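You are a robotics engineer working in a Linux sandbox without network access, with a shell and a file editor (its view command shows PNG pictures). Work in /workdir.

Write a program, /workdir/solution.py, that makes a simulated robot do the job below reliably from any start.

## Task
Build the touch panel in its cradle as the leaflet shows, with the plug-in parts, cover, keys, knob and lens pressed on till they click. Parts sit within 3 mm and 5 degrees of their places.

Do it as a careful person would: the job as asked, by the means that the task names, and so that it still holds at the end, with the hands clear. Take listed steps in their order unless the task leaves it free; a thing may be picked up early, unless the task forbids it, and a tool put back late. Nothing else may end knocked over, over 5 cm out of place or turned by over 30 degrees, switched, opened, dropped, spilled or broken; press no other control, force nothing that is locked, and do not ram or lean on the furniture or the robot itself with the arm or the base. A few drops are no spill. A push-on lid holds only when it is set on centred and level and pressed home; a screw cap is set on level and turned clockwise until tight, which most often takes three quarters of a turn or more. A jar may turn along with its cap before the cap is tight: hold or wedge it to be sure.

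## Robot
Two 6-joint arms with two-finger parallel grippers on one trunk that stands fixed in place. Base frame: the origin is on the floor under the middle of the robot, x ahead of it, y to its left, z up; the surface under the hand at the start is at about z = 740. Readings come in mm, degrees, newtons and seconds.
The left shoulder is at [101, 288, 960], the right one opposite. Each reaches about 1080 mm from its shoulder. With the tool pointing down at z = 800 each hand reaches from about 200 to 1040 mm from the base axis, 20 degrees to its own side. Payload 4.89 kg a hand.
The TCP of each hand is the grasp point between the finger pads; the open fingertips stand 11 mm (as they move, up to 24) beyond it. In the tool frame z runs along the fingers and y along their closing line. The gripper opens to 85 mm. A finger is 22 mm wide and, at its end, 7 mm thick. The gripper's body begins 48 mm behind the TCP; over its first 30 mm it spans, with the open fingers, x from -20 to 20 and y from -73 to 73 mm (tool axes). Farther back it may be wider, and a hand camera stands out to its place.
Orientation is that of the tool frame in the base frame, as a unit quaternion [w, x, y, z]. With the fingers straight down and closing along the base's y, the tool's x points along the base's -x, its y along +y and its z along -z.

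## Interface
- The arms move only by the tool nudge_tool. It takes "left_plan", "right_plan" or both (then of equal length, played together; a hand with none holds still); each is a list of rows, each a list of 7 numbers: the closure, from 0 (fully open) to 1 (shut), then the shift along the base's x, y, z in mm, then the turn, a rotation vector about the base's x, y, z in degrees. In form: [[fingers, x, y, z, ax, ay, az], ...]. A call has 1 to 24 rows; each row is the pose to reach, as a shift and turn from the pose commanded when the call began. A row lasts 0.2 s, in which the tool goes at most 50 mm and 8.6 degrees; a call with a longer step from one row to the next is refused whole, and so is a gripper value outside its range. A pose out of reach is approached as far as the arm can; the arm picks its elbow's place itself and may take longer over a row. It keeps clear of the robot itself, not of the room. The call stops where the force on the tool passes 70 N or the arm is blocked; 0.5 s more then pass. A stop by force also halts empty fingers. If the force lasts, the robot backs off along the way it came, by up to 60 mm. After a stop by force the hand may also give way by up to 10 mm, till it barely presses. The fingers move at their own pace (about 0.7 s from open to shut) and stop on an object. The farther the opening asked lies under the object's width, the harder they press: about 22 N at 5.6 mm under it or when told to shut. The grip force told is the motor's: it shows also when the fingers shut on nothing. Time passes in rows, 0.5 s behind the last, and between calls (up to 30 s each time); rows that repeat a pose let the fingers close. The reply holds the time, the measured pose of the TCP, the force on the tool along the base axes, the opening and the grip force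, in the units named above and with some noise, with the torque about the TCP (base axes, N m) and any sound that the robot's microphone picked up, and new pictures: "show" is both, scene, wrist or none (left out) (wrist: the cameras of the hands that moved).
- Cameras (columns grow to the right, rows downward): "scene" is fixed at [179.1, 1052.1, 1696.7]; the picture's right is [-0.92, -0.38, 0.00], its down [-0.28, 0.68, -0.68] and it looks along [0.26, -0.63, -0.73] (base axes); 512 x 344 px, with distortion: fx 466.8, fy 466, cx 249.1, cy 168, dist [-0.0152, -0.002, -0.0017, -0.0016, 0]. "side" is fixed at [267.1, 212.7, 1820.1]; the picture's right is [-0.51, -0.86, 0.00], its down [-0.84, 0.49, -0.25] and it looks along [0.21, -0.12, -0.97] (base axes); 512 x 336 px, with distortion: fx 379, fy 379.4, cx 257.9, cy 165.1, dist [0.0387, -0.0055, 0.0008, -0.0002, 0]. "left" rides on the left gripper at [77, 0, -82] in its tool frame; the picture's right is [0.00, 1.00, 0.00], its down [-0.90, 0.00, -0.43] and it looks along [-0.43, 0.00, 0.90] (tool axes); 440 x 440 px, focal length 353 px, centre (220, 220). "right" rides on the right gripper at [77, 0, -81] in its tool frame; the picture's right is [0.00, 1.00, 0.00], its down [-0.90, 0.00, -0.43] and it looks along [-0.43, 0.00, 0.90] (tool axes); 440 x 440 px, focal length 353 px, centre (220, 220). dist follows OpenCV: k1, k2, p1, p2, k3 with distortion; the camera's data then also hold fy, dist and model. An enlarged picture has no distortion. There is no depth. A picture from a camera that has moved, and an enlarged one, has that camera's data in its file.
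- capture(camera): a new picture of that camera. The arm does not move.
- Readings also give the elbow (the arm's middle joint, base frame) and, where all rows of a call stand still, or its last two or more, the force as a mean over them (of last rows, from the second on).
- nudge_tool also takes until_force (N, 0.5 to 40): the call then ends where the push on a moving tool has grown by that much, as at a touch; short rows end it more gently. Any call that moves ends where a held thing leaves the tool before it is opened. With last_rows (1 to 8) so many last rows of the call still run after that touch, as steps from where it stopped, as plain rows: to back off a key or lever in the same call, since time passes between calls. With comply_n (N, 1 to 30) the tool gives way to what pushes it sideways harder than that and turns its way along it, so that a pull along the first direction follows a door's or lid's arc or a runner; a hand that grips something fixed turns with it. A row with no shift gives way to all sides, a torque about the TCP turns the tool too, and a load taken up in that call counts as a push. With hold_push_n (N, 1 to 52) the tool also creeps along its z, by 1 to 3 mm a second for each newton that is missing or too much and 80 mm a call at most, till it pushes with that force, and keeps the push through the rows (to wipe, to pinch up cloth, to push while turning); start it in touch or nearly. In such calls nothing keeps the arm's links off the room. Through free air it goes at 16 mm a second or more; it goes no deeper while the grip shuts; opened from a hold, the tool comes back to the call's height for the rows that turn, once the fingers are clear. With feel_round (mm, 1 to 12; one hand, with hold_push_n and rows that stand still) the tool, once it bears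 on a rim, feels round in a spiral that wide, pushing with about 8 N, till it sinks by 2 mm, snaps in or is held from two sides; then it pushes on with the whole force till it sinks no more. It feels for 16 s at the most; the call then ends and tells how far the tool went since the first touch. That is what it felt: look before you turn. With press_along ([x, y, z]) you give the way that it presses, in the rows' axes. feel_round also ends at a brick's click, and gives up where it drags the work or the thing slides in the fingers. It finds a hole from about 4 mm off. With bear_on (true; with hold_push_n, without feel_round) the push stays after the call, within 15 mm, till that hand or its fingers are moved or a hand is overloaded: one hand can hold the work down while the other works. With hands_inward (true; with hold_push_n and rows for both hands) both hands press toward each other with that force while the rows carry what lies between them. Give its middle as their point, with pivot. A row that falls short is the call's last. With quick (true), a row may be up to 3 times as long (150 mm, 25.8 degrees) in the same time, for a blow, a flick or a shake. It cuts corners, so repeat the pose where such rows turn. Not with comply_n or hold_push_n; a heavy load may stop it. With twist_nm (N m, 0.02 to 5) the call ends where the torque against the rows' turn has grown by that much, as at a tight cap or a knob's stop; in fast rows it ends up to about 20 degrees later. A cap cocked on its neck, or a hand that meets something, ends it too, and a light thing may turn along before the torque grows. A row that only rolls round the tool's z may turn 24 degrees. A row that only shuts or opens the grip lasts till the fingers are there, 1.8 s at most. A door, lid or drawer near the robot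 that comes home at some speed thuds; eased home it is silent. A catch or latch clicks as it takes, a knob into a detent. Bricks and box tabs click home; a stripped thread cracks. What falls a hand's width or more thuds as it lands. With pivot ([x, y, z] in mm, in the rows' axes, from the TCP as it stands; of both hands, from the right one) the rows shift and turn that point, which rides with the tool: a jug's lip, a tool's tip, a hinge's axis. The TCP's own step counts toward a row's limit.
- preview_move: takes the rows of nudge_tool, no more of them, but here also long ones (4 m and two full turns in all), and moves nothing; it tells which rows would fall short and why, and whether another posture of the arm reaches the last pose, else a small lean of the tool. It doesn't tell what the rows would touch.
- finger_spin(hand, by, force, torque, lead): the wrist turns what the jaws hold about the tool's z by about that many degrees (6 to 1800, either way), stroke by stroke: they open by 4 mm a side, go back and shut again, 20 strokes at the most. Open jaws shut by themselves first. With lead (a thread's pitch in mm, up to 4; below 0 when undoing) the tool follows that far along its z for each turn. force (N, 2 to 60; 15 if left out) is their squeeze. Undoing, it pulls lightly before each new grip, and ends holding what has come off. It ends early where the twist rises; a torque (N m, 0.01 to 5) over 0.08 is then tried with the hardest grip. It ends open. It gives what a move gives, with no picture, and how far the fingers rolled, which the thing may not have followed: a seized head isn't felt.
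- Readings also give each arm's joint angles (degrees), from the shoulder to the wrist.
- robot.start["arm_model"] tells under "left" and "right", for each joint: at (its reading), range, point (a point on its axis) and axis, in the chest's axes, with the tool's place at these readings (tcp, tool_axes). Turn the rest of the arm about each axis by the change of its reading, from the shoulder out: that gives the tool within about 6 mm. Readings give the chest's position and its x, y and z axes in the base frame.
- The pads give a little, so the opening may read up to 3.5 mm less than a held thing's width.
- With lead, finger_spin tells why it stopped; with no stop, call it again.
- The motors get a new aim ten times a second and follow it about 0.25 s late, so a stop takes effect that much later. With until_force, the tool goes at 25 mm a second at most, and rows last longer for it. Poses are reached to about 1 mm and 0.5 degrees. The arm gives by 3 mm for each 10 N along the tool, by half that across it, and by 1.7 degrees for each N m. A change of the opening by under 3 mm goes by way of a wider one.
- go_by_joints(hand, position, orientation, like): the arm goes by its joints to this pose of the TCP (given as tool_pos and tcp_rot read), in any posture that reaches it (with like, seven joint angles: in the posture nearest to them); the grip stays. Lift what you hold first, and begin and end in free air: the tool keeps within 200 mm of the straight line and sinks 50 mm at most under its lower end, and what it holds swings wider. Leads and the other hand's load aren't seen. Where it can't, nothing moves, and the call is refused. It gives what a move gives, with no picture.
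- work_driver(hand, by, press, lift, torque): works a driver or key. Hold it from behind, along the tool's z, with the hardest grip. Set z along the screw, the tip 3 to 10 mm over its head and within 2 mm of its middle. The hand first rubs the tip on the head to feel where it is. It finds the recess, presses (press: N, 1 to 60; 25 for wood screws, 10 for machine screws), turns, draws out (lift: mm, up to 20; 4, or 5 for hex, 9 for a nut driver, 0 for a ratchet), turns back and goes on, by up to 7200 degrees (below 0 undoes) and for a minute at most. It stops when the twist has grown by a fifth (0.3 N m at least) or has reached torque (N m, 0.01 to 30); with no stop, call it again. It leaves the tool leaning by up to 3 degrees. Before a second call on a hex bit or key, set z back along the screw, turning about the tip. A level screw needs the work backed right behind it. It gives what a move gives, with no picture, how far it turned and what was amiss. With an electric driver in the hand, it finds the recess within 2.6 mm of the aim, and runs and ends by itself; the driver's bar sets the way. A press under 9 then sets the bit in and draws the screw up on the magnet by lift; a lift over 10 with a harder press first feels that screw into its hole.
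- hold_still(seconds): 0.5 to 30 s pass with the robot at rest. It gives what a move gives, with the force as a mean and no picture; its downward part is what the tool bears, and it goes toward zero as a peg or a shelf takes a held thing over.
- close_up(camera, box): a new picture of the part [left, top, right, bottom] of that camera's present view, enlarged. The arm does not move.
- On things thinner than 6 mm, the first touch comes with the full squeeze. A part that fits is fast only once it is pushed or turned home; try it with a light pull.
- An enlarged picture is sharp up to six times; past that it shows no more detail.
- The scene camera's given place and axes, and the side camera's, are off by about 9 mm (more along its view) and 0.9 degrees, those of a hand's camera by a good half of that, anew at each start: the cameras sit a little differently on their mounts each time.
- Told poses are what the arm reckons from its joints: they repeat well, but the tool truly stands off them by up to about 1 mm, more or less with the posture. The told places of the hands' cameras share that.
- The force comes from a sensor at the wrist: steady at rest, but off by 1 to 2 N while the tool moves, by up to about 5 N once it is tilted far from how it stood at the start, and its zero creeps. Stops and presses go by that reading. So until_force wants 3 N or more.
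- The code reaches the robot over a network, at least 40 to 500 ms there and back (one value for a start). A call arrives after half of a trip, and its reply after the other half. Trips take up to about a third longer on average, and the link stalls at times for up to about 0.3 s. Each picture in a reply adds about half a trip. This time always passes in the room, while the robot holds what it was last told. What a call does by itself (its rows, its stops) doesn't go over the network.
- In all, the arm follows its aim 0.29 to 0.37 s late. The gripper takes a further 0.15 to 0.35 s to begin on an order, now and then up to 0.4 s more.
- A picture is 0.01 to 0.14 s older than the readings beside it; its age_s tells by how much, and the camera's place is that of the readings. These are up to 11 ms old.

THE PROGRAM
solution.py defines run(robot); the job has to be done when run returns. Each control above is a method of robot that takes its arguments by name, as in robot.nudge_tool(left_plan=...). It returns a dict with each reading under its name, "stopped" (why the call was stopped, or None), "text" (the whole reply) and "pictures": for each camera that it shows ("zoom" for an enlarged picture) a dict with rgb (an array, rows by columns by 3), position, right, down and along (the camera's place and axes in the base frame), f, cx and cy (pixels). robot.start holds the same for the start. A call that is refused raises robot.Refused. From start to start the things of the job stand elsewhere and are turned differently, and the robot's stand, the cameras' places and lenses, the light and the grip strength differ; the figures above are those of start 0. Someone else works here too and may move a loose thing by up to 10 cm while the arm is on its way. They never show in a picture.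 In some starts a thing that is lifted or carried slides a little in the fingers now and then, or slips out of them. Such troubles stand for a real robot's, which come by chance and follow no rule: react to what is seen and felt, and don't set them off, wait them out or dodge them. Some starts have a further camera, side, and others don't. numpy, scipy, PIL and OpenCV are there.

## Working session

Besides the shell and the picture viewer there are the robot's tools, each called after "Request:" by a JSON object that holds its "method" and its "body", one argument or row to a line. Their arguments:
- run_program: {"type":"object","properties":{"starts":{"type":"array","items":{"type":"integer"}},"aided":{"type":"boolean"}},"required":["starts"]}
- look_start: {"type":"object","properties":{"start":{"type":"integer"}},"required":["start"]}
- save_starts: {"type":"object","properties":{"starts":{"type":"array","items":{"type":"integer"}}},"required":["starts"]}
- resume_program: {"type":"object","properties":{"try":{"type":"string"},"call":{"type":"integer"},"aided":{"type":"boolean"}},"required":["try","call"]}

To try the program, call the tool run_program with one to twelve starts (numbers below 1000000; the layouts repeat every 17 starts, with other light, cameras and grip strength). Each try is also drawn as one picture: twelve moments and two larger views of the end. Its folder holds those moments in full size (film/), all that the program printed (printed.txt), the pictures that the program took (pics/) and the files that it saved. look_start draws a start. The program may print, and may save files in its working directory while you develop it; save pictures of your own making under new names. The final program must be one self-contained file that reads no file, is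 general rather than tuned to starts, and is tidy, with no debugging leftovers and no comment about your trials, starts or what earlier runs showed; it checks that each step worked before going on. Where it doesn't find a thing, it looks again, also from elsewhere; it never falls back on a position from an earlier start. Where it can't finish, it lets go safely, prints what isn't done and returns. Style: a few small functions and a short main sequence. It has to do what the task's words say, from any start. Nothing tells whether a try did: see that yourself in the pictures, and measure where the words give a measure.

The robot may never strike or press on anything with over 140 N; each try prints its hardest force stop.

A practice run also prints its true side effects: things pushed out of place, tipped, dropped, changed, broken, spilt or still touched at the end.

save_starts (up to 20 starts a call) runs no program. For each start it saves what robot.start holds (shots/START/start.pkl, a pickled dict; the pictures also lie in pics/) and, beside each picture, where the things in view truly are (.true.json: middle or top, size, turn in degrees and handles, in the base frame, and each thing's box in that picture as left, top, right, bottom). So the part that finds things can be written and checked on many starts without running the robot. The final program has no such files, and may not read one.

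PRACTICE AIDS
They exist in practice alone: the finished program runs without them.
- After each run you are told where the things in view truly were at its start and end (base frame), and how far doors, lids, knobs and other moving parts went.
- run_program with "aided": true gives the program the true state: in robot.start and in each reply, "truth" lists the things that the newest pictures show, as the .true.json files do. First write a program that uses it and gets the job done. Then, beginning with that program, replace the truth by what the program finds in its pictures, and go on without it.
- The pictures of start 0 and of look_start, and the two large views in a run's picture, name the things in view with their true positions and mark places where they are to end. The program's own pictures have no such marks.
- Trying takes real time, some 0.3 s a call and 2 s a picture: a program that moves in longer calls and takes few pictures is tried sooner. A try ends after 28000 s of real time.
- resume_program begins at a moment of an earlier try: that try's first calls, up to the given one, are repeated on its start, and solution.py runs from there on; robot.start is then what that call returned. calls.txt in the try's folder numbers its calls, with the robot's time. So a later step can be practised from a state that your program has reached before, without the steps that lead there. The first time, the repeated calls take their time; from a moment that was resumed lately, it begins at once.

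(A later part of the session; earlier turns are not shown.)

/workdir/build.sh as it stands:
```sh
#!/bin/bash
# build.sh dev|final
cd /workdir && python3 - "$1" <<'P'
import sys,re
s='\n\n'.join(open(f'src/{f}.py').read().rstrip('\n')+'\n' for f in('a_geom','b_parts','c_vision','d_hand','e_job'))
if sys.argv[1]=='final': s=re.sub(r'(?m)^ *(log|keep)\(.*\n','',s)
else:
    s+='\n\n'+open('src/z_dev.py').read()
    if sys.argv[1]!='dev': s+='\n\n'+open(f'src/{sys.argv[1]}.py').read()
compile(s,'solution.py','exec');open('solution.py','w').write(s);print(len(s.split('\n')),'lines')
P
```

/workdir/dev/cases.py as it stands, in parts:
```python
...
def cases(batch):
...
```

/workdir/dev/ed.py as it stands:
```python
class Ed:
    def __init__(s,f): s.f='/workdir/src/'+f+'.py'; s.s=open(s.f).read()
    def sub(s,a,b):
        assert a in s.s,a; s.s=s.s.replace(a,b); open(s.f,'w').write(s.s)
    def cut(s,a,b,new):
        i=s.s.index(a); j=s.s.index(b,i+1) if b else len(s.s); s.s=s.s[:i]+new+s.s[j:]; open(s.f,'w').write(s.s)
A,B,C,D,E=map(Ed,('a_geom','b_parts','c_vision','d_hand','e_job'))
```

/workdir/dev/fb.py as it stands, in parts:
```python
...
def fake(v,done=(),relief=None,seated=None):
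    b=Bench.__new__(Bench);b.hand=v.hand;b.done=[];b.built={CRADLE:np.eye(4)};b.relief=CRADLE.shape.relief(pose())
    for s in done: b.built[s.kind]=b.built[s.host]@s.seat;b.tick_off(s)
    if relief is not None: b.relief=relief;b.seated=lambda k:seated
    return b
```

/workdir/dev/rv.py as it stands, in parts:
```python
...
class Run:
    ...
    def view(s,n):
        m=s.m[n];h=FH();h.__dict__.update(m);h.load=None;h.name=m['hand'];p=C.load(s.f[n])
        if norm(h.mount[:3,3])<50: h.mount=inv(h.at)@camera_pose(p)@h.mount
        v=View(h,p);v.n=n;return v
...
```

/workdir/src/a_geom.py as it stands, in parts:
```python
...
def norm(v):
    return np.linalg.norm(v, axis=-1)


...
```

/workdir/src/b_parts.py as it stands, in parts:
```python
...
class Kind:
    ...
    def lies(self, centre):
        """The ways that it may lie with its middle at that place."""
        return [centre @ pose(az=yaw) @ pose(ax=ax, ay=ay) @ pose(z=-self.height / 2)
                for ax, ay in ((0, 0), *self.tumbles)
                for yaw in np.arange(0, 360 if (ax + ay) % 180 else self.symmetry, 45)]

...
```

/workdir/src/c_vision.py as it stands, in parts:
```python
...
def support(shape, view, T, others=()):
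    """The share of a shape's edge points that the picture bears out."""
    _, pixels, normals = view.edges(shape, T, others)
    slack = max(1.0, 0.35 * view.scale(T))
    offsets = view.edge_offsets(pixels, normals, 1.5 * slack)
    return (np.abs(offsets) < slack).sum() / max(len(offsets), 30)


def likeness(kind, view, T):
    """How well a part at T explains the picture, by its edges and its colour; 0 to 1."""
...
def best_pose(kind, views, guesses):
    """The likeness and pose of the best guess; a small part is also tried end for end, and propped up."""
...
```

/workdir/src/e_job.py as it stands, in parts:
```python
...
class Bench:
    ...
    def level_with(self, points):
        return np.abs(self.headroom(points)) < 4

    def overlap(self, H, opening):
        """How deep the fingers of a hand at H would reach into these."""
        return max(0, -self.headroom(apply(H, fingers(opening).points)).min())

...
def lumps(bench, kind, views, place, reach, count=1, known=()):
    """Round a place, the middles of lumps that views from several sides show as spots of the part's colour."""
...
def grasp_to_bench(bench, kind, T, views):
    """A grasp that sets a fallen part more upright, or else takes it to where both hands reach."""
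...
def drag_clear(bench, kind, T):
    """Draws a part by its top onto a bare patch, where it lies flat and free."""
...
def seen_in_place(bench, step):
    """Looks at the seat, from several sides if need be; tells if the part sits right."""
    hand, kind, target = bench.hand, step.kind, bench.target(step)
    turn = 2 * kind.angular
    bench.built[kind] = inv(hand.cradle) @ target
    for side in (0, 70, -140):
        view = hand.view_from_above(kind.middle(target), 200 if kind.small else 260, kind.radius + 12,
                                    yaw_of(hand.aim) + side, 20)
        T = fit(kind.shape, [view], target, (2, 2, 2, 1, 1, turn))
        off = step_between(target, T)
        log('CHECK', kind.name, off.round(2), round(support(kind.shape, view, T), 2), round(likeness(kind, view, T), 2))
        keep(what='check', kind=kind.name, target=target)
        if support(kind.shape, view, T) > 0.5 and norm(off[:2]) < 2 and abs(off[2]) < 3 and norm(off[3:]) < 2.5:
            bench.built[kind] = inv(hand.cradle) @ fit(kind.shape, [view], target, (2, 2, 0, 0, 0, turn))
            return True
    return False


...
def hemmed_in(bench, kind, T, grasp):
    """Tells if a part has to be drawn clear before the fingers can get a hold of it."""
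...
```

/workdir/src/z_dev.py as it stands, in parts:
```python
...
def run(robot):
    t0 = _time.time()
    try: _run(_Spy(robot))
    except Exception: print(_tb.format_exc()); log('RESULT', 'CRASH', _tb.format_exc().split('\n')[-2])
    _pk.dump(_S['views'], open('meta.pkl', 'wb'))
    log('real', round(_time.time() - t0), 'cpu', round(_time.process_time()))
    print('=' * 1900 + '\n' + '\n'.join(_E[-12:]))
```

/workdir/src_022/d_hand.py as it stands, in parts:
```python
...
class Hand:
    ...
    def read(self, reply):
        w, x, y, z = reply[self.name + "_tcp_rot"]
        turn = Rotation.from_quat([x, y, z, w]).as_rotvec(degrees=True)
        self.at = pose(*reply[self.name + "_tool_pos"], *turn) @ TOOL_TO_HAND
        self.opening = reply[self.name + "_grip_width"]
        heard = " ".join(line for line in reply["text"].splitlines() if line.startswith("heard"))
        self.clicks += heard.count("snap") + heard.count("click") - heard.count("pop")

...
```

```bash
cd /workdir && python3 - <<'P'
exec(open('/workdir/dev/ed.py').read())
E.sub('''        if support(kind.shape, view, T) > 0.5 and norm(off[:2]) < 2''','''        shows = support(kind.shape, view, T) + likeness(kind, view, T) > 0.85
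        if shows and norm(off[:2]) < 2''')
P
sed -i "s/'=' \* 1900/'=' * 2000/" src/z_dev.py; ./build.sh x_fall; cat > /tmp/t4.py <<'P'
exec(open('/workdir/dev/cases.py').read().split("if __name__")[0])
def log(*a): print('  ',*a)
for name,n in(('7',2950),('0',2564),('5',2780),('7',1829)):
    r=Run('023_start'+name);k=[k for k in r.keep if k['n']==n and k['what']=='study'][0]
    kind=KINDS[k['kind']];vs=[r.view(m) for m in [m for m in r.ns if m<=k['n']][-3:]];b=fake(vs[0],(),k['relief'],k['seated'])
    h=Hand.__new__(Hand);h.__dict__.update(vs[0].hand.__dict__);h.side=1;h.base=np.array([101.,288]);h.can_go=lambda *a:True;b.hand=h;b.views=[r.view(m) for m in r.ns[:10]];b.misses=[];b.set_downs=0
    wide=r.view([q['n'] for q in r.keep if q['what']=='search' and q['n']<n][-1]);h.view_from_above=lambda *a,**k:wide
    m,T=best_pose(kind,vs,kind.lies(*lumps(b,kind,vs,k['rough'],25)));t=time.time()
    g=grasp_to_bench(b,kind,T,vs);print(name,n,g.cost,b.overlap(g.at,g.opening),hemmed_in(b,kind,T,g),round(time.time()-t))
    rub=lambda *a:None;b.leads={kind:[]};drag_clear(b,kind,T)
P
python3 /tmp/t4.py 2>&1 | grep -v poses
```

```text
1631 lines
   grasp left 2.77 (593.4 123.5 828.3 yaw -4.6 tilt 26.8) (417.8 41.9 768.1 yaw -30.0 tilt 25.0) 16 0
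7 2950 2.769609282933892 0 False 2
   DRAG yellow key cap [12.  2.  0.] -0.0
   grasp left 48.69 (562.9 71.8 829.9 yaw 32.6 tilt 34.8) (445.9 256.1 764.7 yaw 60.0 tilt 55.0) 16 0
   grasp left 3.97 (572.5 87.1 825.7 yaw -57.7 tilt 5.5) (404.9 16.8 769.0 yaw -57.7 tilt 5.5) 16 0
0 2564 3.974739863499917 2.558121536822e-08 False 5
   DRAG red key cap [-12.  22.   0.] 2.46
   grasp left 2.1 (768.4 30.3 832.1 yaw -2.0 tilt 0.1) (585.3 40.0 771.2 yaw -0.0 tilt 0.0) 15 0
5 2780 2.099618445512789 0 False 26
   DRAG lens [-25.   0.   0.] 1.92
   grasp left 13.79 (493.6 154.0 796.3 yaw -23.3 tilt 41.5) (542.8 261.0 775.8 yaw -60.0 tilt 45.0) 12 0
   grasp left 7.76 (513.1 159.0 791.7 yaw 171.3 tilt 14.9) (433.1 21.9 770.9 yaw 20.0 tilt 0.7) 12 0
7 1829 7.7553768476107035 2.931980276343893e-07 False 6
   DRAG spacer [12.  0.  0.] 2.2
```

```bash
cd /workdir && sed -i 's/return np.abs(self.headroom(points)) < 4$/return np.abs(self.headroom(points)) < 4.7/' src/e_job.py && ./build.sh x_fall
```

```text
1631 lines
```

Request:
{"method": "run_program", "body": {
  "starts": [1,3,6,8,9,11,12,13,14,16],
  "aided": true
}}

```text
start 1: the program ran to its end; ended at 2599 s after 1126 calls; force stops 0; side effects: none; picture: runs/024_start1/film.png
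truly, at the start (base frame, mm): back shell middle [703.0, 249.0, 761.0], turned -113.0 degrees; circuit board middle [515.0, 222.0, 747.0], turned -83.0 degrees; spacer middle [590.0, -242.0, 751.0], turned -37.0 degrees; spacer middle [455.0, 12.0, 751.0], turned -98.0 degrees; spacer middle [722.0, 95.0, 751.0], turned -63.0 degrees; spacer middle [469.0, 71.0, 751.0], turned -177.0 degrees; display carrier middle [431.0, -438.0, 746.0], turned 87.0 degrees; display module middle [641.0, 405.0, 751.0], turned -5.0 degrees; cover glass middle [726.0, -398.0, 746.0], turned -5.0 degrees; relay middle [604.0, 125.0, 748.0], turned -6.0 degrees; relay middle [409.0, 184.0, 748.0], turned 122.0 degrees; terminal block middle [541.0, -254.0, 748.0], turned 174.0 degrees; buzzer middle [480.0, -320.0, 747.0], turned 96.0 degrees; front cover middle [689.0, -222.0, 768.0], turned -79.0 degrees; green key cap middle [415.0, 37.0, 748.0], turned -179.0 degrees; yellow key cap middle [500.0, -171.0, 748.0], turned 85.0 degrees
truly, at the end (base frame, mm): back shell middle [610.0, 0.0, 771.0], turned -90.0 degrees; circuit board middle [610.0, -1.0, 767.0], turned -90.0 degrees; spacer middle [652.0, 72.0, 773.0], turned -35.0 degrees; spacer middle [568.0, 72.0, 773.0], turned -98.0 degrees; spacer middle [568.0, -72.0, 773.0], turned -1.0 degrees; spacer middle [652.0, -72.0, 773.0], turned -161.0 degrees; display carrier middle [611.0, 0.0, 790.0], turned -90.0 degrees; display module middle [625.0, 12.0, 790.0], turned -90.0 degrees; cover glass middle [625.0, 12.0, 795.0], turned 90.0 degrees; relay middle [629.0, 43.0, 770.0], turned 90.0 degrees; relay middle [591.0, 43.0, 770.0], turned 90.0 degrees; terminal block middle [591.0, -47.0, 770.0], turned -90.0 degrees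; buzzer middle [629.0, -47.0, 769.0], turned -173.0 degrees; front cover middle [610.0, 0.0, 786.0], turned -90.0 degrees; green key cap middle [577.0, 54.0, 804.0], turned 180.0 degrees; yellow key cap middle [577.0, 24.0, 804.0], turned 90.0 degrees
, 0.0, -0.0, -0.0], 0.96)]
[1115 2572s] held [([0.0, 0.1, 0.2, 0.0, -0.0, -0.0], 0.93), ([0.0, 0.1, 0.2, 0.0, -0.0, -0.0], 0.93)]
[1115 2572s] host [ 0.23  0.13 -0.   -0.    0.   -0.  ] 0.1 29
[1118 2579s] settled [-0.31  0.15 15.49  0.08 -0.06  0.34]
[1119 2584s]    >> heard: snap
[1119 2584s] down 5 [ 0.29  0.75  0.19 -0.    0.02  0.34] 1
[1125 2593s] CHECK knob [ 0.41  0.03 -0.15 -0.34  0.12 -0.  ] 0.94 0.94
[1126 2599s] real 3276 cpu 474
=====================================================================================================================================================================================================================================================================================================================================================================================================================================================================================================================================================================================================================================================================================================================================================================================================================================================================================================================================================================================================================================================================================================================================================================================================================================================================================================================================================================================================================================================================================================================================================================================================================================================================================================================================================================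===========================================================================================================================================================================================================================================================================================================
yell 77, lens 189, knob 157
[1126] real 3276 cpu 474

start 3: the program ran to its end; ended at 3883 s after 1699 calls; force stops 0; side effects: none; picture: runs/024_start3/film.png
truly, at the start (base frame, mm): back shell middle [603.0, 231.0, 761.0], turned -102.0 degrees; circuit board middle [444.0, 253.0, 747.0], turned -87.0 degrees; spacer middle [637.0, 22.0, 751.0], turned -20.0 degrees; spacer middle [397.0, 24.0, 751.0], turned -1.0 degrees; spacer middle [372.0, 76.0, 751.0], turned 146.0 degrees; spacer middle [278.0, -239.0, 751.0], turned 146.0 degrees; display carrier middle [435.0, -236.0, 746.0], turned -95.0 degrees; display module middle [549.0, 433.0, 748.0], turned 0.0 degrees; cover glass middle [478.0, -437.0, 746.0], turned -12.0 degrees; relay middle [450.0, 447.0, 748.0], turned 51.0 degrees; relay middle [361.0, -44.0, 748.0], turned -118.0 degrees; terminal block middle [297.0, 66.0, 748.0], turned -120.0 degrees; buzzer middle [377.0, -126.0, 747.0], turned -135.0 degrees; front cover middle [578.0, -247.0, 768.0], turned 81.0 degrees; green key cap middle [687.0, -451.0, 748.0], turned 127.0 degrees; yellow key cap middle [330.0, -395.0, 748.0], turned -91.0 degrees
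truly, at the end (base frame, mm): back shell middle [510.0, 0.0, 771.0], turned -90.0 degrees; circuit board middle [511.0, -1.0, 767.0], turned -90.0 degrees; spacer middle [552.0, 71.0, 773.0], turned -21.0 degrees; spacer middle [552.0, -73.0, 773.0], turned -46.0 degrees; spacer middle [469.0, 71.0, 773.0], turned -98.0 degrees; spacer middle [468.0, -73.0, 773.0], turned 27.0 degrees; display carrier middle [510.0, 0.0, 790.0], turned -90.0 degrees; display module middle [524.0, 12.0, 790.0], turned -90.0 degrees; cover glass middle [476.0, -307.0, 764.0], turned -9.0 degrees; relay middle [530.0, 43.0, 770.0], turned -90.0 degrees; relay middle [492.0, 43.0, 770.0], turned -90.0 degrees; terminal block middle [492.0, -47.0, 770.0], turned -90.0 degrees; buzzer middle [552.0, -15.0, 769.0], turned -93.0 degrees; front cover middle [578.0, -247.0, 768.0], turned 81.0 degrees; green key cap middle [687.0, -451.0, 748.0], turned 127.0 degrees; yellow key cap middle [330.0, -395.0, 748.0], turned -91.0 degrees
(2.7, 0.11, 11, 1), (2.5, 0.1, 12, 1)]
[1676 3825s] study cover glass 0.14 (485.1 676.6 738.9 yaw -0.2 tilt 5.1) -4.4
[1676 3825s] truth []
[1698 3873s] leads cover glass [(0.63, [458.0, 60.0]), (0.6, [480.0, -302.0]), (0.52, [730.0, 60.0]), (0.51, [460.0, -53.0]), (0.43, [616.0, -306.0]), (0.42, [534.0, -306.0]), (0.37, [581.0, -187.0])]
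[1698 3873s] FAILED cover glass it isn't in sight
[1699 3883s] real 4726 cpu 751
================================================================================================================================================================================================================================================================================================================================================================================================================================================================================================================================================================================================================================================================================================================================================================================================================================================================================================================================================================================================================================================================================================================================================================================================================================================================================================================================================================================================================================================================================================================================================================================================================================================================================================================================================================================================================================================================================================================================================================================================================================================================================
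buzz 615 FAIL, spac 169, spac 159, cover glass FAIL
[1699] real 4726 cpu 751

start 6: the program did not end by itself; ended at 2070 s after 1008 calls; force stops 0; side effects: none; picture: runs/024_start6/film.png
truly, at the start (base frame, mm): back shell middle [723.0, 272.0, 761.0], turned -86.0 degrees; circuit board middle [558.0, 285.0, 747.0], turned -111.0 degrees; spacer middle [428.0, -35.0, 751.0], turned 85.0 degrees; spacer middle [506.0, 135.0, 751.0], turned 76.0 degrees; spacer middle [486.0, -75.0, 751.0], turned -28.0 degrees; spacer middle [731.0, -69.0, 751.0], turned -131.0 degrees; display carrier middle [530.0, -185.0, 746.0], turned -90.0 degrees; display module middle [643.0, 452.0, 751.0], turned 9.0 degrees; cover glass middle [605.0, -379.0, 747.0], turned 10.0 degrees; relay middle [455.0, 80.0, 748.0], turned 56.0 degrees; relay middle [464.0, 419.0, 748.0], turned -138.0 degrees; terminal block middle [442.0, 156.0, 748.0], turned 170.0 degrees; buzzer middle [417.0, 26.0, 747.0], turned 27.0 degrees; front cover middle [670.0, -185.0, 768.0], turned -90.0 degrees; green key cap middle [513.0, -322.0, 748.0], turned -85.0 degrees; yellow key cap middle [392.0, -279.0, 748.0], turned -166.0 degrees
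truly, at the end (base frame, mm): back shell middle [610.0, 50.0, 771.0], turned -90.0 degrees; circuit board middle [611.0, 50.0, 767.0], turned -90.0 degrees; spacer middle [568.0, 122.0, 773.0], turned 122.0 degrees; spacer middle [653.0, 123.0, 773.0], turned 91.0 degrees; spacer middle [653.0, -22.0, 773.0], turned 55.0 degrees; spacer middle [568.0, -21.0, 773.0], turned -84.0 degrees; display carrier middle [611.0, 51.0, 790.0], turned -90.0 degrees; display module middle [625.0, 63.0, 790.0], turned -90.0 degrees; cover glass middle [625.0, 63.0, 795.0], turned 90.0 degrees; relay middle [592.0, 94.0, 770.0], turned -90.0 degrees; relay middle [630.0, 94.0, 770.0], turned -90.0 degrees; buzzer middle [630.0, 4.0, 769.0], turned 6.0 degrees; front cover middle [610.0, 50.0, 786.0], turned -90.0 degrees; green key cap middle [578.0, 104.0, 804.0], turned -90.0 degrees; yellow key cap middle [522.0, 31.0, 748.0], turned -82.0 degrees; blue key cap middle [439.0, -342.0, 748.0], turned 11.0 degrees
   >> heard: snap
[933 1908s] down 5 [ 0.53 -0.19  0.43  0.03  0.16 -0.16] 1
[939 1915s] CHECK front cover [ 0.21 -0.65  0.54 -0.01  0.16 -0.35] 0.91 0.89
[939 1915s] ===== green key cap
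[939 1915s] leads green key cap [(0.92, [513.0, -323.0]), (0.55, [439.0, 159.0]), (0.42, [617.0, 338.0]), (0.41, [537.0, 348.0]), (0.32, [497.0, 232.0]), (0.31, [569.0, 212.0])]
[942 1923s] inspect green key cap [(0.96, [512.8, -321.0])]
[943 1923s] grasp right 0.58 (512.8 -321.0 771.4 yaw 94.9 tilt 0.0) (577.9 104.9 826.7 yaw 89.7 tilt 0.1) 16 0
[945 1928s] hover [-0.17 -0.8   0.02  0.   -0.    0.  ] 0.98 0.98
[947 1934s] gripped 16.0 16 [-0.44  0.27  0.82 -0.17  0.15 -0.  ]
[948 1934s] ref [-0.84  0.15  0.   -0.    0.   -0.01] 0.76
[951 1938s] held [([0.0, 0.0, 0.0, -0.0, 0.0, 0.0], 0.76), ([0.0, 0.0, 0.0, -0.0, 0.0, 0.0], 0.76)]
[953 1944s] held [([0.0, 0.1, 0.0, -0.0, 0.0, 0.0], 0.75), ([0.0, 0.1, 0.0, -0.0, 0.0, 0.0], 0.75)]
[955 1947s] held [([-0.0, 0.1, -0.0, -0.0, 0.0, 0.0], 0.75), ([-0.0, 0.1, -0.0, -0.0, 0.0, 0.0], 0.75)]
[955 1947s] host [-0.9   0.03  0.   -0.   -0.   -0.  ] 0.94 70
[959 1954s] settled [ 0.44 -0.33 11.15 -0.26 -0.14  0.22]
[960 1957s]    >> heard: snap
[960 1957s] down 5 [ 0.14 -0.03  0.55 -0.26 -0.14  0.22] 1
[966 1965s] CHECK green key cap [-0.95 -0.38  0.8   0.11 -0.08  0.02] 0.99 0.99
[966 1965s] ===== yellow key cap
[966 1965s] leads yellow key cap [(0.76, [393.0, -278.0])]
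[969 1971s] inspect yellow key cap [(0.83, [391.5, -278.5])]
[970 1971s] grasp right 1.65 (391.5 -278.5 771.4 yaw -166.3 tilt 0.0) (577.8 74.9 826.8 yaw 89.7 tilt 0.1) 16 0
[973 1981s] hover [ 0.95 -0.6   0.01  0.    0.    0.46] 0.92 0.92
[975 1987s] gripped 16.0 16 [-0.7   0.62 -0.28 -0.11 -0.01  0.02]
[976 1987s] ref [-0.48  0.25  0.    0.    0.   -0.06] 0.77
[979 1991s] held [([-0.0, -0.0, 0.0, 0.0, -0.0, -0.0], 0.77), ([-0.0, -0.0, 0.0, 0.0, -0.0, -0.0], 0.77)]
[982 2001s] held [([0.0, 0.2, 0.0, -0.0, -0.0, 0.0], 0.86), ([0.0, 0.3, 0.0, -0.0, -0.0, 0.0], 0.85)]
[982 2001s] DROP yellow key cap [ 29. -58.]
[983 2003s] SETBACK it slipped in the fingers
[984 2005s] LOST yellow key cap (551.2 -18.2 825.0 yaw 81.8 tilt 0.2) 25.6
[998 2033s] poses yellow key cap [(3.5, 0.15, 178, 1), (3.3, 0.14, 89, -1), (2.8, 0.12, 92, -1), (2.6, 0.11, 54, -1), (2.5, 0.11, 90, -1), (2.4, 0.11, 90, 1)]
[998 2033s] study yellow key cap 0.15 (529.8 -20.5 822.8 yaw -179.1 tilt 177.7) 66.5
[998 2033s] truth [([522.0, 31.0, 748.0], 180)]
[1008 2070s] search (551.2 -18.2 770.2 yaw 81.8 tilt 0.0)

start 8: the program ran to its end; ended at 8517 s after 4587 calls; force stops 0; side effects: none; picture: runs/024_start8/film.png
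truly, at the start (base frame, mm): back shell middle [627.0, 366.0, 761.0], turned -89.0 degrees; circuit board middle [470.0, 487.0, 747.0], turned -54.0 degrees; spacer middle [370.0, -44.0, 751.0], turned 108.0 degrees; spacer middle [741.0, 220.0, 751.0], turned 139.0 degrees; spacer middle [478.0, 145.0, 751.0], turned 8.0 degrees; spacer middle [762.0, 123.0, 751.0], turned 145.0 degrees; display carrier middle [551.0, -98.0, 746.0], turned -78.0 degrees; display module middle [658.0, 598.0, 743.0], turned -10.0 degrees; cover glass middle [569.0, -254.0, 747.0], turned -17.0 degrees; relay middle [447.0, 140.0, 748.0], turned 79.0 degrees; relay middle [401.0, 232.0, 748.0], turned -128.0 degrees; terminal block middle [603.0, 18.0, 748.0], turned 173.0 degrees; buzzer middle [499.0, 99.0, 747.0], turned 75.0 degrees; front cover middle [712.0, -92.0, 768.0], turned -100.0 degrees; green key cap middle [453.0, 73.0, 748.0], turned -162.0 degrees; yellow key cap middle [478.0, -255.0, 748.0], turned -148.0 degrees
truly, at the end (base frame, mm): back shell middle [610.0, 150.0, 771.0], turned -90.0 degrees; circuit board middle [602.0, 147.0, 783.0], turned -86.0 degrees; spacer middle [652.0, 78.0, 771.0], turned 110.0 degrees; spacer middle [651.0, 223.0, 771.0], turned 102.0 degrees; spacer middle [578.0, 360.0, 751.0], turned 115.0 degrees; spacer middle [762.0, 123.0, 751.0], turned 145.0 degrees; display carrier middle [573.0, -96.0, 746.0], turned -78.0 degrees; display module middle [658.0, 598.0, 743.0], turned -10.0 degrees; cover glass middle [569.0, -254.0, 747.0], turned -17.0 degrees; relay middle [650.0, 168.0, 763.0], turned 179.0 degrees; relay middle [649.0, 208.0, 760.0], turned 2.0 degrees; terminal block middle [590.0, 100.0, 794.0], turned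 -86.0 degrees; buzzer middle [623.0, 102.0, 776.0], turned 73.0 degrees; front cover middle [712.0, -92.0, 768.0], turned -100.0 degrees; green key cap middle [416.0, 97.0, 748.0], turned 104.0 degrees; yellow key cap middle [478.0, -255.0, 748.0], turned -148.0 degrees
t get there (fell short)
[4579 8494s] held [([0.3, 0.0, -0.8, 1.0, -1.6, -0.1], 0.71), ([0.4, 0.1, 1.4, 1.6, -3.5, 0.0], 0.93)]
[4581 8499s] held [([0.5, 0.1, -0.9, 1.2, -1.7, -0.0], 0.71), ([0.7, 0.1, 0.6, 0.7, -3.7, -0.1], 0.82)]
[4586 8512s] FAILED display carrier the left hand didn't get there (fell short)
[4587 8517s] real 11790 cpu 1027
=======================================================================================================================================================================================================================================================================================================================================================================================================================================================================================================================================================================================================================================================================================================================================================================================================================================================================================================================================================================================================================================================================================================================================================================================================================================================================================================================================================================================================================================================================================================================================================================================================================================================================================================================================================================================================================================================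=========================================================================================================================================================================================================================
buzz 165, term 194, rela 72, rela 410 FAIL, spac 356 FAIL, spac 349 FAIL, spac 1195 FAIL, spac 1273 FAIL, display carrier FAIL
[4587] real 11790 cpu 1027

start 9: the program ran to its end; ended at 7536 s after 2884 calls; force stops 0; side effects: none; picture: runs/024_start9/film.png
truly, at the start (base frame, mm): back shell middle [672.0, 389.0, 761.0], turned -94.0 degrees; circuit board middle [537.0, 387.0, 747.0], turned -88.0 degrees; spacer middle [408.0, 284.0, 751.0], turned 148.0 degrees; spacer middle [412.0, 179.0, 751.0], turned 146.0 degrees; spacer middle [591.0, -33.0, 751.0], turned -19.0 degrees; spacer middle [461.0, 179.0, 751.0], turned -119.0 degrees; display carrier middle [518.0, -89.0, 746.0], turned -91.0 degrees; display module middle [681.0, 553.0, 751.0], turned -3.0 degrees; cover glass middle [715.0, -280.0, 746.0], turned 11.0 degrees; relay middle [453.0, 329.0, 748.0], turned -75.0 degrees; relay middle [489.0, 139.0, 748.0], turned -168.0 degrees; terminal block middle [393.0, 346.0, 748.0], turned 171.0 degrees; buzzer middle [560.0, -276.0, 747.0], turned -176.0 degrees; front cover middle [689.0, -74.0, 768.0], turned -94.0 degrees; green key cap middle [552.0, -318.0, 748.0], turned 82.0 degrees; yellow key cap middle [579.0, -217.0, 748.0], turned 103.0 degrees
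truly, at the end (base frame, mm): back shell middle [610.0, 150.0, 771.0], turned -90.0 degrees; circuit board middle [610.0, 149.0, 767.0], turned -90.0 degrees; display carrier middle [611.0, 150.0, 790.0], turned -90.0 degrees; display module middle [625.0, 161.0, 790.0], turned -90.0 degrees; cover glass middle [625.0, 162.0, 795.0], turned 90.0 degrees; relay middle [591.0, 193.0, 770.0], turned -89.0 degrees; relay middle [629.0, 193.0, 770.0], turned -89.0 degrees; terminal block middle [591.0, 103.0, 770.0], turned 91.0 degrees; front cover middle [610.0, 150.0, 786.0], turned -90.0 degrees; green key cap middle [577.0, 204.0, 804.0], turned 180.0 degrees; yellow key cap middle [577.0, 174.0, 804.0], turned -90.0 degrees; blue key cap middle [577.0, 144.0, 804.0], turned -90.0 degrees; red key cap middle [577.0, 114.0, 804.0], turned 0.0 degrees; rotary knob middle [624.0, 146.0, 805.0], turned -20.0 degrees; lamp lens middle [577.0, 86.0, 805.0], turned 1.0 degrees
1, 0.05, 89, 1)]
[2861 7480s] study knob 0.11 (320.0 555.2 797.7 yaw -31.5 tilt 89.7) 45.4
[2861 7480s] truth []
[2883 7531s] leads knob [(0.49, [640.0, 247.0]), (0.49, [784.0, -511.0]), (0.47, [782.0, 811.0]), (0.43, [548.0, 252.0]), (0.42, [675.0, 51.0]), (0.41, [593.0, 247.0]), (0.37, [583.0, 53.0])]
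[2883 7531s] FAILED knob it isn't in sight
[2884 7536s] real 8619 cpu 1766
================================================================================================================================================================================================================================================================================================================================================================================================================================================================================================================================================================================================================================================================================================================================================================================================================================================================================================================================================================================================================================================================================================================================================================================================================================================================================================================================================================================================================================================================================================================================================================================================================================================================================================================================================================================================================================================================================================================================================================================================================================================================================
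buzz 136, term 104, spac 111, spac 143, spac 620, yell 162, blue 76, lens 169, knob 880 FAIL
[2884] real 8619 cpu 1766

start 11: the program ran to its end; ended at 2291 s after 1034 calls; force stops 0; side effects: none; picture: runs/024_start11/film.png
truly, at the start (base frame, mm): back shell middle [626.0, 280.0, 761.0], turned -77.0 degrees; circuit board middle [474.0, 298.0, 747.0], turned -89.0 degrees; spacer middle [416.0, 110.0, 751.0], turned -55.0 degrees; spacer middle [383.0, 94.0, 751.0], turned 123.0 degrees; spacer middle [427.0, 67.0, 751.0], turned -119.0 degrees; spacer middle [454.0, 177.0, 751.0], turned 171.0 degrees; display carrier middle [469.0, -168.0, 746.0], turned -89.0 degrees; display module middle [496.0, 450.0, 746.0], turned 3.0 degrees; cover glass middle [636.0, -371.0, 748.0], turned 6.0 degrees; relay middle [346.0, 196.0, 748.0], turned 39.0 degrees; relay middle [404.0, 459.0, 748.0], turned 137.0 degrees; terminal block middle [666.0, -75.0, 748.0], turned -40.0 degrees; buzzer middle [427.0, -42.0, 747.0], turned -73.0 degrees; front cover middle [620.0, -201.0, 768.0], turned -88.0 degrees; green key cap middle [462.0, -433.0, 748.0], turned 7.0 degrees; yellow key cap middle [429.0, 23.0, 748.0], turned -57.0 degrees
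truly, at the end (base frame, mm): back shell middle [560.0, 50.0, 771.0], turned -90.0 degrees; circuit board middle [561.0, 50.0, 767.0], turned -90.0 degrees; spacer middle [603.0, -23.0, 773.0], turned 169.0 degrees; spacer middle [518.0, -23.0, 773.0], turned 140.0 degrees; spacer middle [603.0, 121.0, 773.0], turned -135.0 degrees; spacer middle [518.0, 121.0, 773.0], turned 178.0 degrees; display carrier middle [561.0, 50.0, 790.0], turned -90.0 degrees; display module middle [575.0, 61.0, 790.0], turned -90.0 degrees; cover glass middle [575.0, 61.0, 795.0], turned 90.0 degrees; relay middle [580.0, 94.0, 770.0], turned -90.0 degrees; terminal block middle [542.0, 4.0, 770.0], turned -90.0 degrees; buzzer middle [580.0, 4.0, 769.0], turned -24.0 degrees; front cover middle [560.0, 50.0, 786.0], turned -90.0 degrees; green key cap middle [527.0, 104.0, 804.0], turned 90.0 degrees; yellow key cap middle [527.0, 74.0, 804.0], turned -180.0 degrees; blue key cap middle [527.0, 44.0, 804.0], turned 0.0 degrees
0, -0.0, -0.0], 0.92)]
[1022 2260s] held [([0.0, 0.1, -0.0, 0.0, -0.0, -0.0], 0.92), ([0.0, 0.1, -0.0, 0.0, -0.0, -0.0], 0.92)]
[1022 2260s] host [-0.17 -0.17 -0.   -0.    0.    0.  ] 0.17 13
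[1026 2270s] settled [-0.54  0.2  15.52  0.15 -0.22  0.27]
[1027 2275s]    >> heard: snap
[1027 2275s] down 5 [-0.34 -0.6   0.42  0.06 -0.14  0.11] 1
[1033 2284s] CHECK knob [-0.16 -0.32 -0.35  0.14 -0.13  0.  ] 0.92 0.89
[1034 2290s] real 2715 cpu 336
================================================================================================================================================================================================================================================================================================================================================================================================================================================================================================================================================================================================================================================================================================================================================================================================================================================================================================================================================================================================================================================================================================================================================================================================================================================================================================================================================================================================================================================================================================================================================================================================================================================================================================================================================================================================================================================================================================================================================================================================================================================================================
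buzz 138, rela 135, spac 139
[1034] real 2715 cpu 336

start 12: the program ran to its end; ended at 6739 s after 2806 calls; force stops 8, the hardest at 96 N; side effects: tp knob on the floor; picture: runs/024_start12/film.png
truly, at the start (base frame, mm): back shell middle [526.0, 301.0, 761.0], turned -83.0 degrees; circuit board middle [388.0, 283.0, 747.0], turned -94.0 degrees; spacer middle [318.0, 416.0, 751.0], turned -80.0 degrees; spacer middle [312.0, -69.0, 751.0], turned -134.0 degrees; spacer middle [277.0, 220.0, 751.0], turned 127.0 degrees; spacer middle [593.0, 77.0, 751.0], turned 155.0 degrees; display carrier middle [366.0, -191.0, 746.0], turned -89.0 degrees; display module middle [490.0, 450.0, 751.0], turned 0.0 degrees; cover glass middle [529.0, -346.0, 749.0], turned -1.0 degrees; relay middle [312.0, 14.0, 748.0], turned -152.0 degrees; relay middle [239.0, -181.0, 748.0], turned 57.0 degrees; terminal block middle [292.0, 65.0, 748.0], turned -130.0 degrees; buzzer middle [601.0, -9.0, 747.0], turned -21.0 degrees; front cover middle [511.0, -204.0, 768.0], turned -98.0 degrees; green key cap middle [323.0, -304.0, 748.0], turned 99.0 degrees; yellow key cap middle [249.0, -315.0, 748.0], turned -58.0 degrees
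truly, at the end (base frame, mm): back shell middle [460.0, 50.0, 771.0], turned -90.0 degrees; circuit board middle [461.0, 49.0, 767.0], turned -90.0 degrees; spacer middle [419.0, -22.0, 773.0], turned -35.0 degrees; spacer middle [418.0, 122.0, 773.0], turned 52.0 degrees; spacer middle [502.0, 122.0, 773.0], turned 156.0 degrees; display carrier middle [460.0, 50.0, 790.0], turned -90.0 degrees; display module middle [474.0, 62.0, 790.0], turned -90.0 degrees; cover glass middle [475.0, 62.0, 795.0], turned 90.0 degrees; relay middle [442.0, 93.0, 770.0], turned -90.0 degrees; relay middle [480.0, 93.0, 770.0], turned 90.0 degrees; terminal block middle [487.0, 57.0, 768.0], turned 61.0 degrees; buzzer middle [480.0, 3.0, 769.0], turned -75.0 degrees; front cover middle [460.0, 50.0, 786.0], turned -90.0 degrees; green key cap middle [427.0, 104.0, 804.0], turned 90.0 degrees; yellow key cap middle [427.0, 74.0, 804.0], turned -180.0 degrees; blue key cap middle [427.0, 44.0, 804.0], turned 90.0 degrees
get there (stopped in row 17 (left hand): the force on the tool passed its limit at 75 N (the readings are from after the stop); the commanded pose is now the measured one)
[2805 6735s] FAILED knob the left hand didn't get there (stopped in row 17 (left hand): the force on the tool passed its limit at 75 N (the readings are from after the stop); the commanded pose is now the measured one)
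[2806 6738s] real 7905 cpu 1497
================================================================================================================================================================================================================================================================================================================================================================================================================================================================================================================================================================================================================================================================================================================================================================================================================================================================================================================================================================================================================================================================================================================================================================================================================================================================================================================================================================================================================================================================================================================================================================================================================================================================================================================================================================================================================================================================================================================================================================================================================================================================================
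buzz 82, term 363 FAIL, blue 151, knob 1510 FAIL
[2806] real 7905 cpu 1497

start 13: the program ran to its end; ended at 4505 s after 1837 calls; force stops 0; side effects: none; picture: runs/024_start13/film.png
truly, at the start (base frame, mm): back shell middle [720.0, 335.0, 761.0], turned -90.0 degrees; circuit board middle [585.0, 364.0, 747.0], turned -96.0 degrees; spacer middle [436.0, 164.0, 751.0], turned 101.0 degrees; spacer middle [512.0, -99.0, 751.0], turned -156.0 degrees; spacer middle [523.0, 114.0, 751.0], turned -123.0 degrees; spacer middle [594.0, -313.0, 751.0], turned 156.0 degrees; display carrier middle [618.0, -144.0, 746.0], turned -96.0 degrees; display module middle [642.0, 508.0, 751.0], turned -7.0 degrees; cover glass middle [772.0, -303.0, 746.0], turned -23.0 degrees; relay middle [747.0, 462.0, 748.0], turned -95.0 degrees; relay middle [781.0, 94.0, 748.0], turned 31.0 degrees; terminal block middle [651.0, 221.0, 748.0], turned -18.0 degrees; buzzer middle [530.0, 64.0, 747.0], turned -142.0 degrees; front cover middle [786.0, -126.0, 768.0], turned 62.0 degrees; green key cap middle [451.0, 16.0, 748.0], turned 43.0 degrees; yellow key cap middle [530.0, 14.0, 748.0], turned 141.0 degrees
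truly, at the end (base frame, mm): spacer middle [619.0, 28.0, 773.0], turned 171.0 degrees; spacer middle [618.0, 172.0, 773.0], turned -113.0 degrees; spacer middle [703.0, 28.0, 773.0], turned 66.0 degrees; display carrier middle [660.0, 100.0, 790.0], turned -90.0 degrees; display module middle [674.0, 112.0, 790.0], turned -90.0 degrees; cover glass middle [674.0, 112.0, 795.0], turned 90.0 degrees; relay middle [680.0, 145.0, 770.0], turned -90.0 degrees; relay middle [642.0, 145.0, 770.0], turned 90.0 degrees; buzzer middle [699.0, 99.0, 769.0], turned -101.0 degrees; front cover middle [660.0, 100.0, 786.0], turned -90.0 degrees; green key cap middle [627.0, 154.0, 804.0], turned 90.0 degrees; yellow key cap middle [627.0, 124.0, 804.0], turned 0.0 degrees; blue key cap middle [628.0, 94.0, 804.0], turned 1.0 degrees; red key cap middle [628.0, 64.0, 804.0], turned 90.0 degrees; rotary knob middle [675.0, 36.0, 811.0], turned 146.0 degrees; lamp lens middle [628.0, 36.0, 805.0], turned -169.0 degrees
.0, -0.0, 0.0, -0.0, 0.0], 0.87), ([0.0, -0.0, -0.0, 0.0, -0.0, 0.0], 0.88)]
[1827 4484s] host [ 0.19  0.11  0.   -0.   -0.    0.  ] 0.77 24
[1829 4488s] settled [-0.02 -0.2  15.54 -0.07 -0.31 -0.1 ]
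[1830 4492s]    >> heard: snap
[1830 4492s] down 5 [ 0.18  0.3   0.24 -0.07 -0.31 -0.1 ] 1
[1836 4500s] CHECK knob [ 0.87 -0.27 -0.66 -0.21  0.   -0.  ] 0.95 0.93
[1837 4505s] real 5711 cpu 1010
================================================================================================================================================================================================================================================================================================================================================================================================================================================================================================================================================================================================================================================================================================================================================================================================================================================================================================================================================================================================================================================================================================================================================================================================================================================================================================================================================================================================================================================================================================================================================================================================================================================================================================================================================================================================================================================================================================================================================================================================================================================================================
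buzz 551 FAIL, term 311 FAIL, spac 141, spac 110, yell 102, red  104, knob 72
[1837] real 5711 cpu 1010

start 14: the program ran to its end; ended at 3651 s after 1456 calls; force stops 0; side effects: none; picture: runs/024_start14/film.png
truly, at the start (base frame, mm): back shell middle [734.0, 360.0, 761.0], turned -92.0 degrees; circuit board middle [586.0, 323.0, 747.0], turned 104.0 degrees; spacer middle [806.0, 13.0, 751.0], turned -163.0 degrees; spacer middle [806.0, 89.0, 751.0], turned 59.0 degrees; spacer middle [473.0, 152.0, 751.0], turned 165.0 degrees; spacer middle [802.0, 141.0, 751.0], turned -129.0 degrees; display carrier middle [528.0, -353.0, 746.0], turned 1.0 degrees; display module middle [755.0, 531.0, 749.0], turned 9.0 degrees; cover glass middle [780.0, -270.0, 746.0], turned -11.0 degrees; relay middle [541.0, 482.0, 748.0], turned -47.0 degrees; relay middle [445.0, 242.0, 748.0], turned 126.0 degrees; terminal block middle [451.0, 44.0, 748.0], turned -60.0 degrees; buzzer middle [442.0, 337.0, 747.0], turned -177.0 degrees; front cover middle [625.0, -104.0, 768.0], turned -179.0 degrees; green key cap middle [541.0, 93.0, 748.0], turned 63.0 degrees; yellow key cap middle [543.0, 42.0, 748.0], turned 163.0 degrees
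truly, at the end (base frame, mm): back shell middle [660.0, 100.0, 771.0], turned -90.0 degrees; circuit board middle [661.0, 100.0, 767.0], turned -90.0 degrees; spacer middle [703.0, 172.0, 773.0], turned -162.0 degrees; spacer middle [703.0, 28.0, 773.0], turned 27.0 degrees; spacer middle [618.0, 28.0, 773.0], turned -152.0 degrees; spacer middle [618.0, 172.0, 773.0], turned -100.0 degrees; display carrier middle [661.0, 100.0, 790.0], turned -90.0 degrees; display module middle [674.0, 112.0, 790.0], turned -90.0 degrees; cover glass middle [674.0, 112.0, 795.0], turned 90.0 degrees; relay middle [680.0, 144.0, 770.0], turned -90.0 degrees; relay middle [642.0, 144.0, 770.0], turned 90.0 degrees; terminal block middle [700.0, 141.0, 768.0], turned -86.0 degrees; buzzer middle [680.0, 54.0, 769.0], turned 179.0 degrees; front cover middle [660.0, 100.0, 786.0], turned -90.0 degrees; green key cap middle [628.0, 154.0, 804.0], turned 0.0 degrees; yellow key cap middle [628.0, 124.0, 804.0], turned 89.0 degrees
]
[1445 3626s] held [([-0.0, -0.1, -0.0, -0.0, -0.0, 0.0], 0.87), ([-0.0, -0.1, -0.0, -0.0, -0.0, 0.0], 0.87)]
[1445 3626s] host [ 0.2   0.61 -0.   -0.   -0.    0.  ] 0.63 21
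[1448 3632s] settled [ 0.22 -0.25 15.42  0.04  0.25  0.1 ]
[1449 3637s]    >> heard: snap
[1449 3637s] down 5 [0.12 0.15 0.52 0.04 0.25 0.1 ] 1
[1455 3646s] CHECK knob [ 0.27  0.42 -0.28 -0.06  0.06  0.  ] 0.89 0.89
[1456 3651s] real 4739 cpu 757
================================================================================================================================================================================================================================================================================================================================================================================================================================================================================================================================================================================================================================================================================================================================================================================================================================================================================================================================================================================================================================================================================================================================================================================================================================================================================================================================================================================================================================================================================================================================================================================================================================================================================================================================================================================================================================================================================================================================================================================================================================================================================
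buzz 202, term 373 FAIL, rela 71, gree 52, knob 132
[1456] real 4739 cpu 757

start 16: the program ran to its end; ended at 3132 s after 1308 calls; force stops 0; side effects: none; picture: runs/024_start16/film.png
truly, at the start (base frame, mm): back shell middle [685.0, 401.0, 761.0], turned -98.0 degrees; circuit board middle [539.0, 383.0, 747.0], turned -91.0 degrees; spacer middle [478.0, 229.0, 751.0], turned 64.0 degrees; spacer middle [446.0, 250.0, 751.0], turned -87.0 degrees; spacer middle [495.0, 45.0, 751.0], turned 159.0 degrees; spacer middle [423.0, 197.0, 751.0], turned 46.0 degrees; display carrier middle [523.0, -92.0, 746.0], turned -88.0 degrees; display module middle [640.0, 550.0, 751.0], turned 0.0 degrees; cover glass middle [717.0, -246.0, 746.0], turned 23.0 degrees; relay middle [432.0, 105.0, 748.0], turned 47.0 degrees; relay middle [406.0, 351.0, 748.0], turned -18.0 degrees; terminal block middle [435.0, 156.0, 748.0], turned 77.0 degrees; buzzer middle [757.0, -69.0, 747.0], turned -39.0 degrees; front cover middle [667.0, -84.0, 768.0], turned -95.0 degrees; green key cap middle [481.0, 160.0, 748.0], turned 65.0 degrees; yellow key cap middle [566.0, -218.0, 748.0], turned -79.0 degrees
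truly, at the end (base frame, mm): back shell middle [610.0, 150.0, 771.0], turned -90.0 degrees; circuit board middle [611.0, 151.0, 767.0], turned -90.0 degrees; spacer middle [586.0, 147.0, 773.0], turned 72.0 degrees; spacer middle [569.0, 223.0, 773.0], turned -84.0 degrees; spacer middle [652.0, 78.0, 773.0], turned 113.0 degrees; spacer middle [653.0, 222.0, 773.0], turned 120.0 degrees; display carrier middle [610.0, 150.0, 790.0], turned -90.0 degrees; display module middle [624.0, 162.0, 790.0], turned -90.0 degrees; cover glass middle [624.0, 162.0, 795.0], turned 90.0 degrees; relay middle [592.0, 195.0, 770.0], turned 90.0 degrees; relay middle [630.0, 195.0, 770.0], turned -90.0 degrees; terminal block middle [591.0, 105.0, 770.0], turned 90.0 degrees; buzzer middle [629.0, 105.0, 769.0], turned -162.0 degrees; front cover middle [610.0, 150.0, 786.0], turned -90.0 degrees; green key cap middle [577.0, 204.0, 804.0], turned 0.0 degrees; yellow key cap middle [577.0, 174.0, 804.0], turned 0.0 degrees
], 0.94)]
[1298 3111s] held [([-0.0, 0.0, -0.1, 0.0, -0.0, 0.0], 0.93), ([-0.0, 0.0, -0.1, 0.0, -0.0, 0.0], 0.93)]
[1298 3111s] host [ 0.14  0.68 -0.01  0.    0.   -0.  ] 0.5 15
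[1300 3115s] settled [ 0.02  0.17 15.81  0.01 -0.35  0.01]
[1301 3120s]    >> heard: snap
[1301 3120s] down 5 [-0.18  0.47  0.71  0.17 -0.03  0.09] 1
[1307 3127s] CHECK knob [ 0.13  0.04 -0.33 -0.34 -0.08 -0.  ] 0.95 0.95
[1308 3132s] real 4470 cpu 843
================================================================================================================================================================================================================================================================================================================================================================================================================================================================================================================================================================================================================================================================================================================================================================================================================================================================================================================================================================================================================================================================================================================================================================================================================================================================================================================================================================================================================================================================================================================================================================================================================================================================================================================================================================================================================================================================================================================================================================================================================================================================================
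buzz 116, spac 120, spac 476 FAIL, lens 74
[1308] real 4470 cpu 843
```

```bash
cd /workdir; ls; wc -l src/*.py; cat build.sh; ls runs 2>/dev/null | tail -30
```

```text
build.sh
dev
pics
runs
shots
solution.py
src
src_010
src_018
src_021
src_022
start0
view
  168 src/a_geom.py
  163 src/b_parts.py
  302 src/c_vision.py
  175 src/d_hand.py
  735 src/e_job.py
   12 src/x_bed.py
   24 src/x_drag.py
   39 src/x_fall.py
   26 src/x_pop.py
   25 src/x_reach.py
   32 src/x_tumble.py
   36 src/z_dev.py
 1737 total
#!/bin/bash
# build.sh dev|final
cd /workdir && python3 - "$1" <<'P'
import sys,re
s='\n\n'.join(open(f'src/{f}.py').read().rstrip('\n')+'\n' for f in('a_geom','b_parts','c_vision','d_hand','e_job'))
if sys.argv[1]=='final': s=re.sub(r'(?m)^ *(log|keep)\(.*\n','',s)
else:
    s+='\n\n'+open('src/z_dev.py').read()
    if sys.argv[1]!='dev': s+='\n\n'+open(f'src/{sys.argv[1]}.py').read()
compile(s,'solution.py','exec');open('solution.py','w').write(s);print(len(s.split('\n')),'lines')
P
021_start30
021_start31
022_start102
022_start103
022_start104
022_start105
022_start106
022_start107
022_start108
022_start109
022_start110
022_start111
022_start112
022_start113
023_start0
023_start10
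023_start2
023_start4
023_start5
023_start7
024_start1
024_start11
024_start12
024_start13
024_start14
024_start16
024_start3
024_start6
024_start8
024_start9
```

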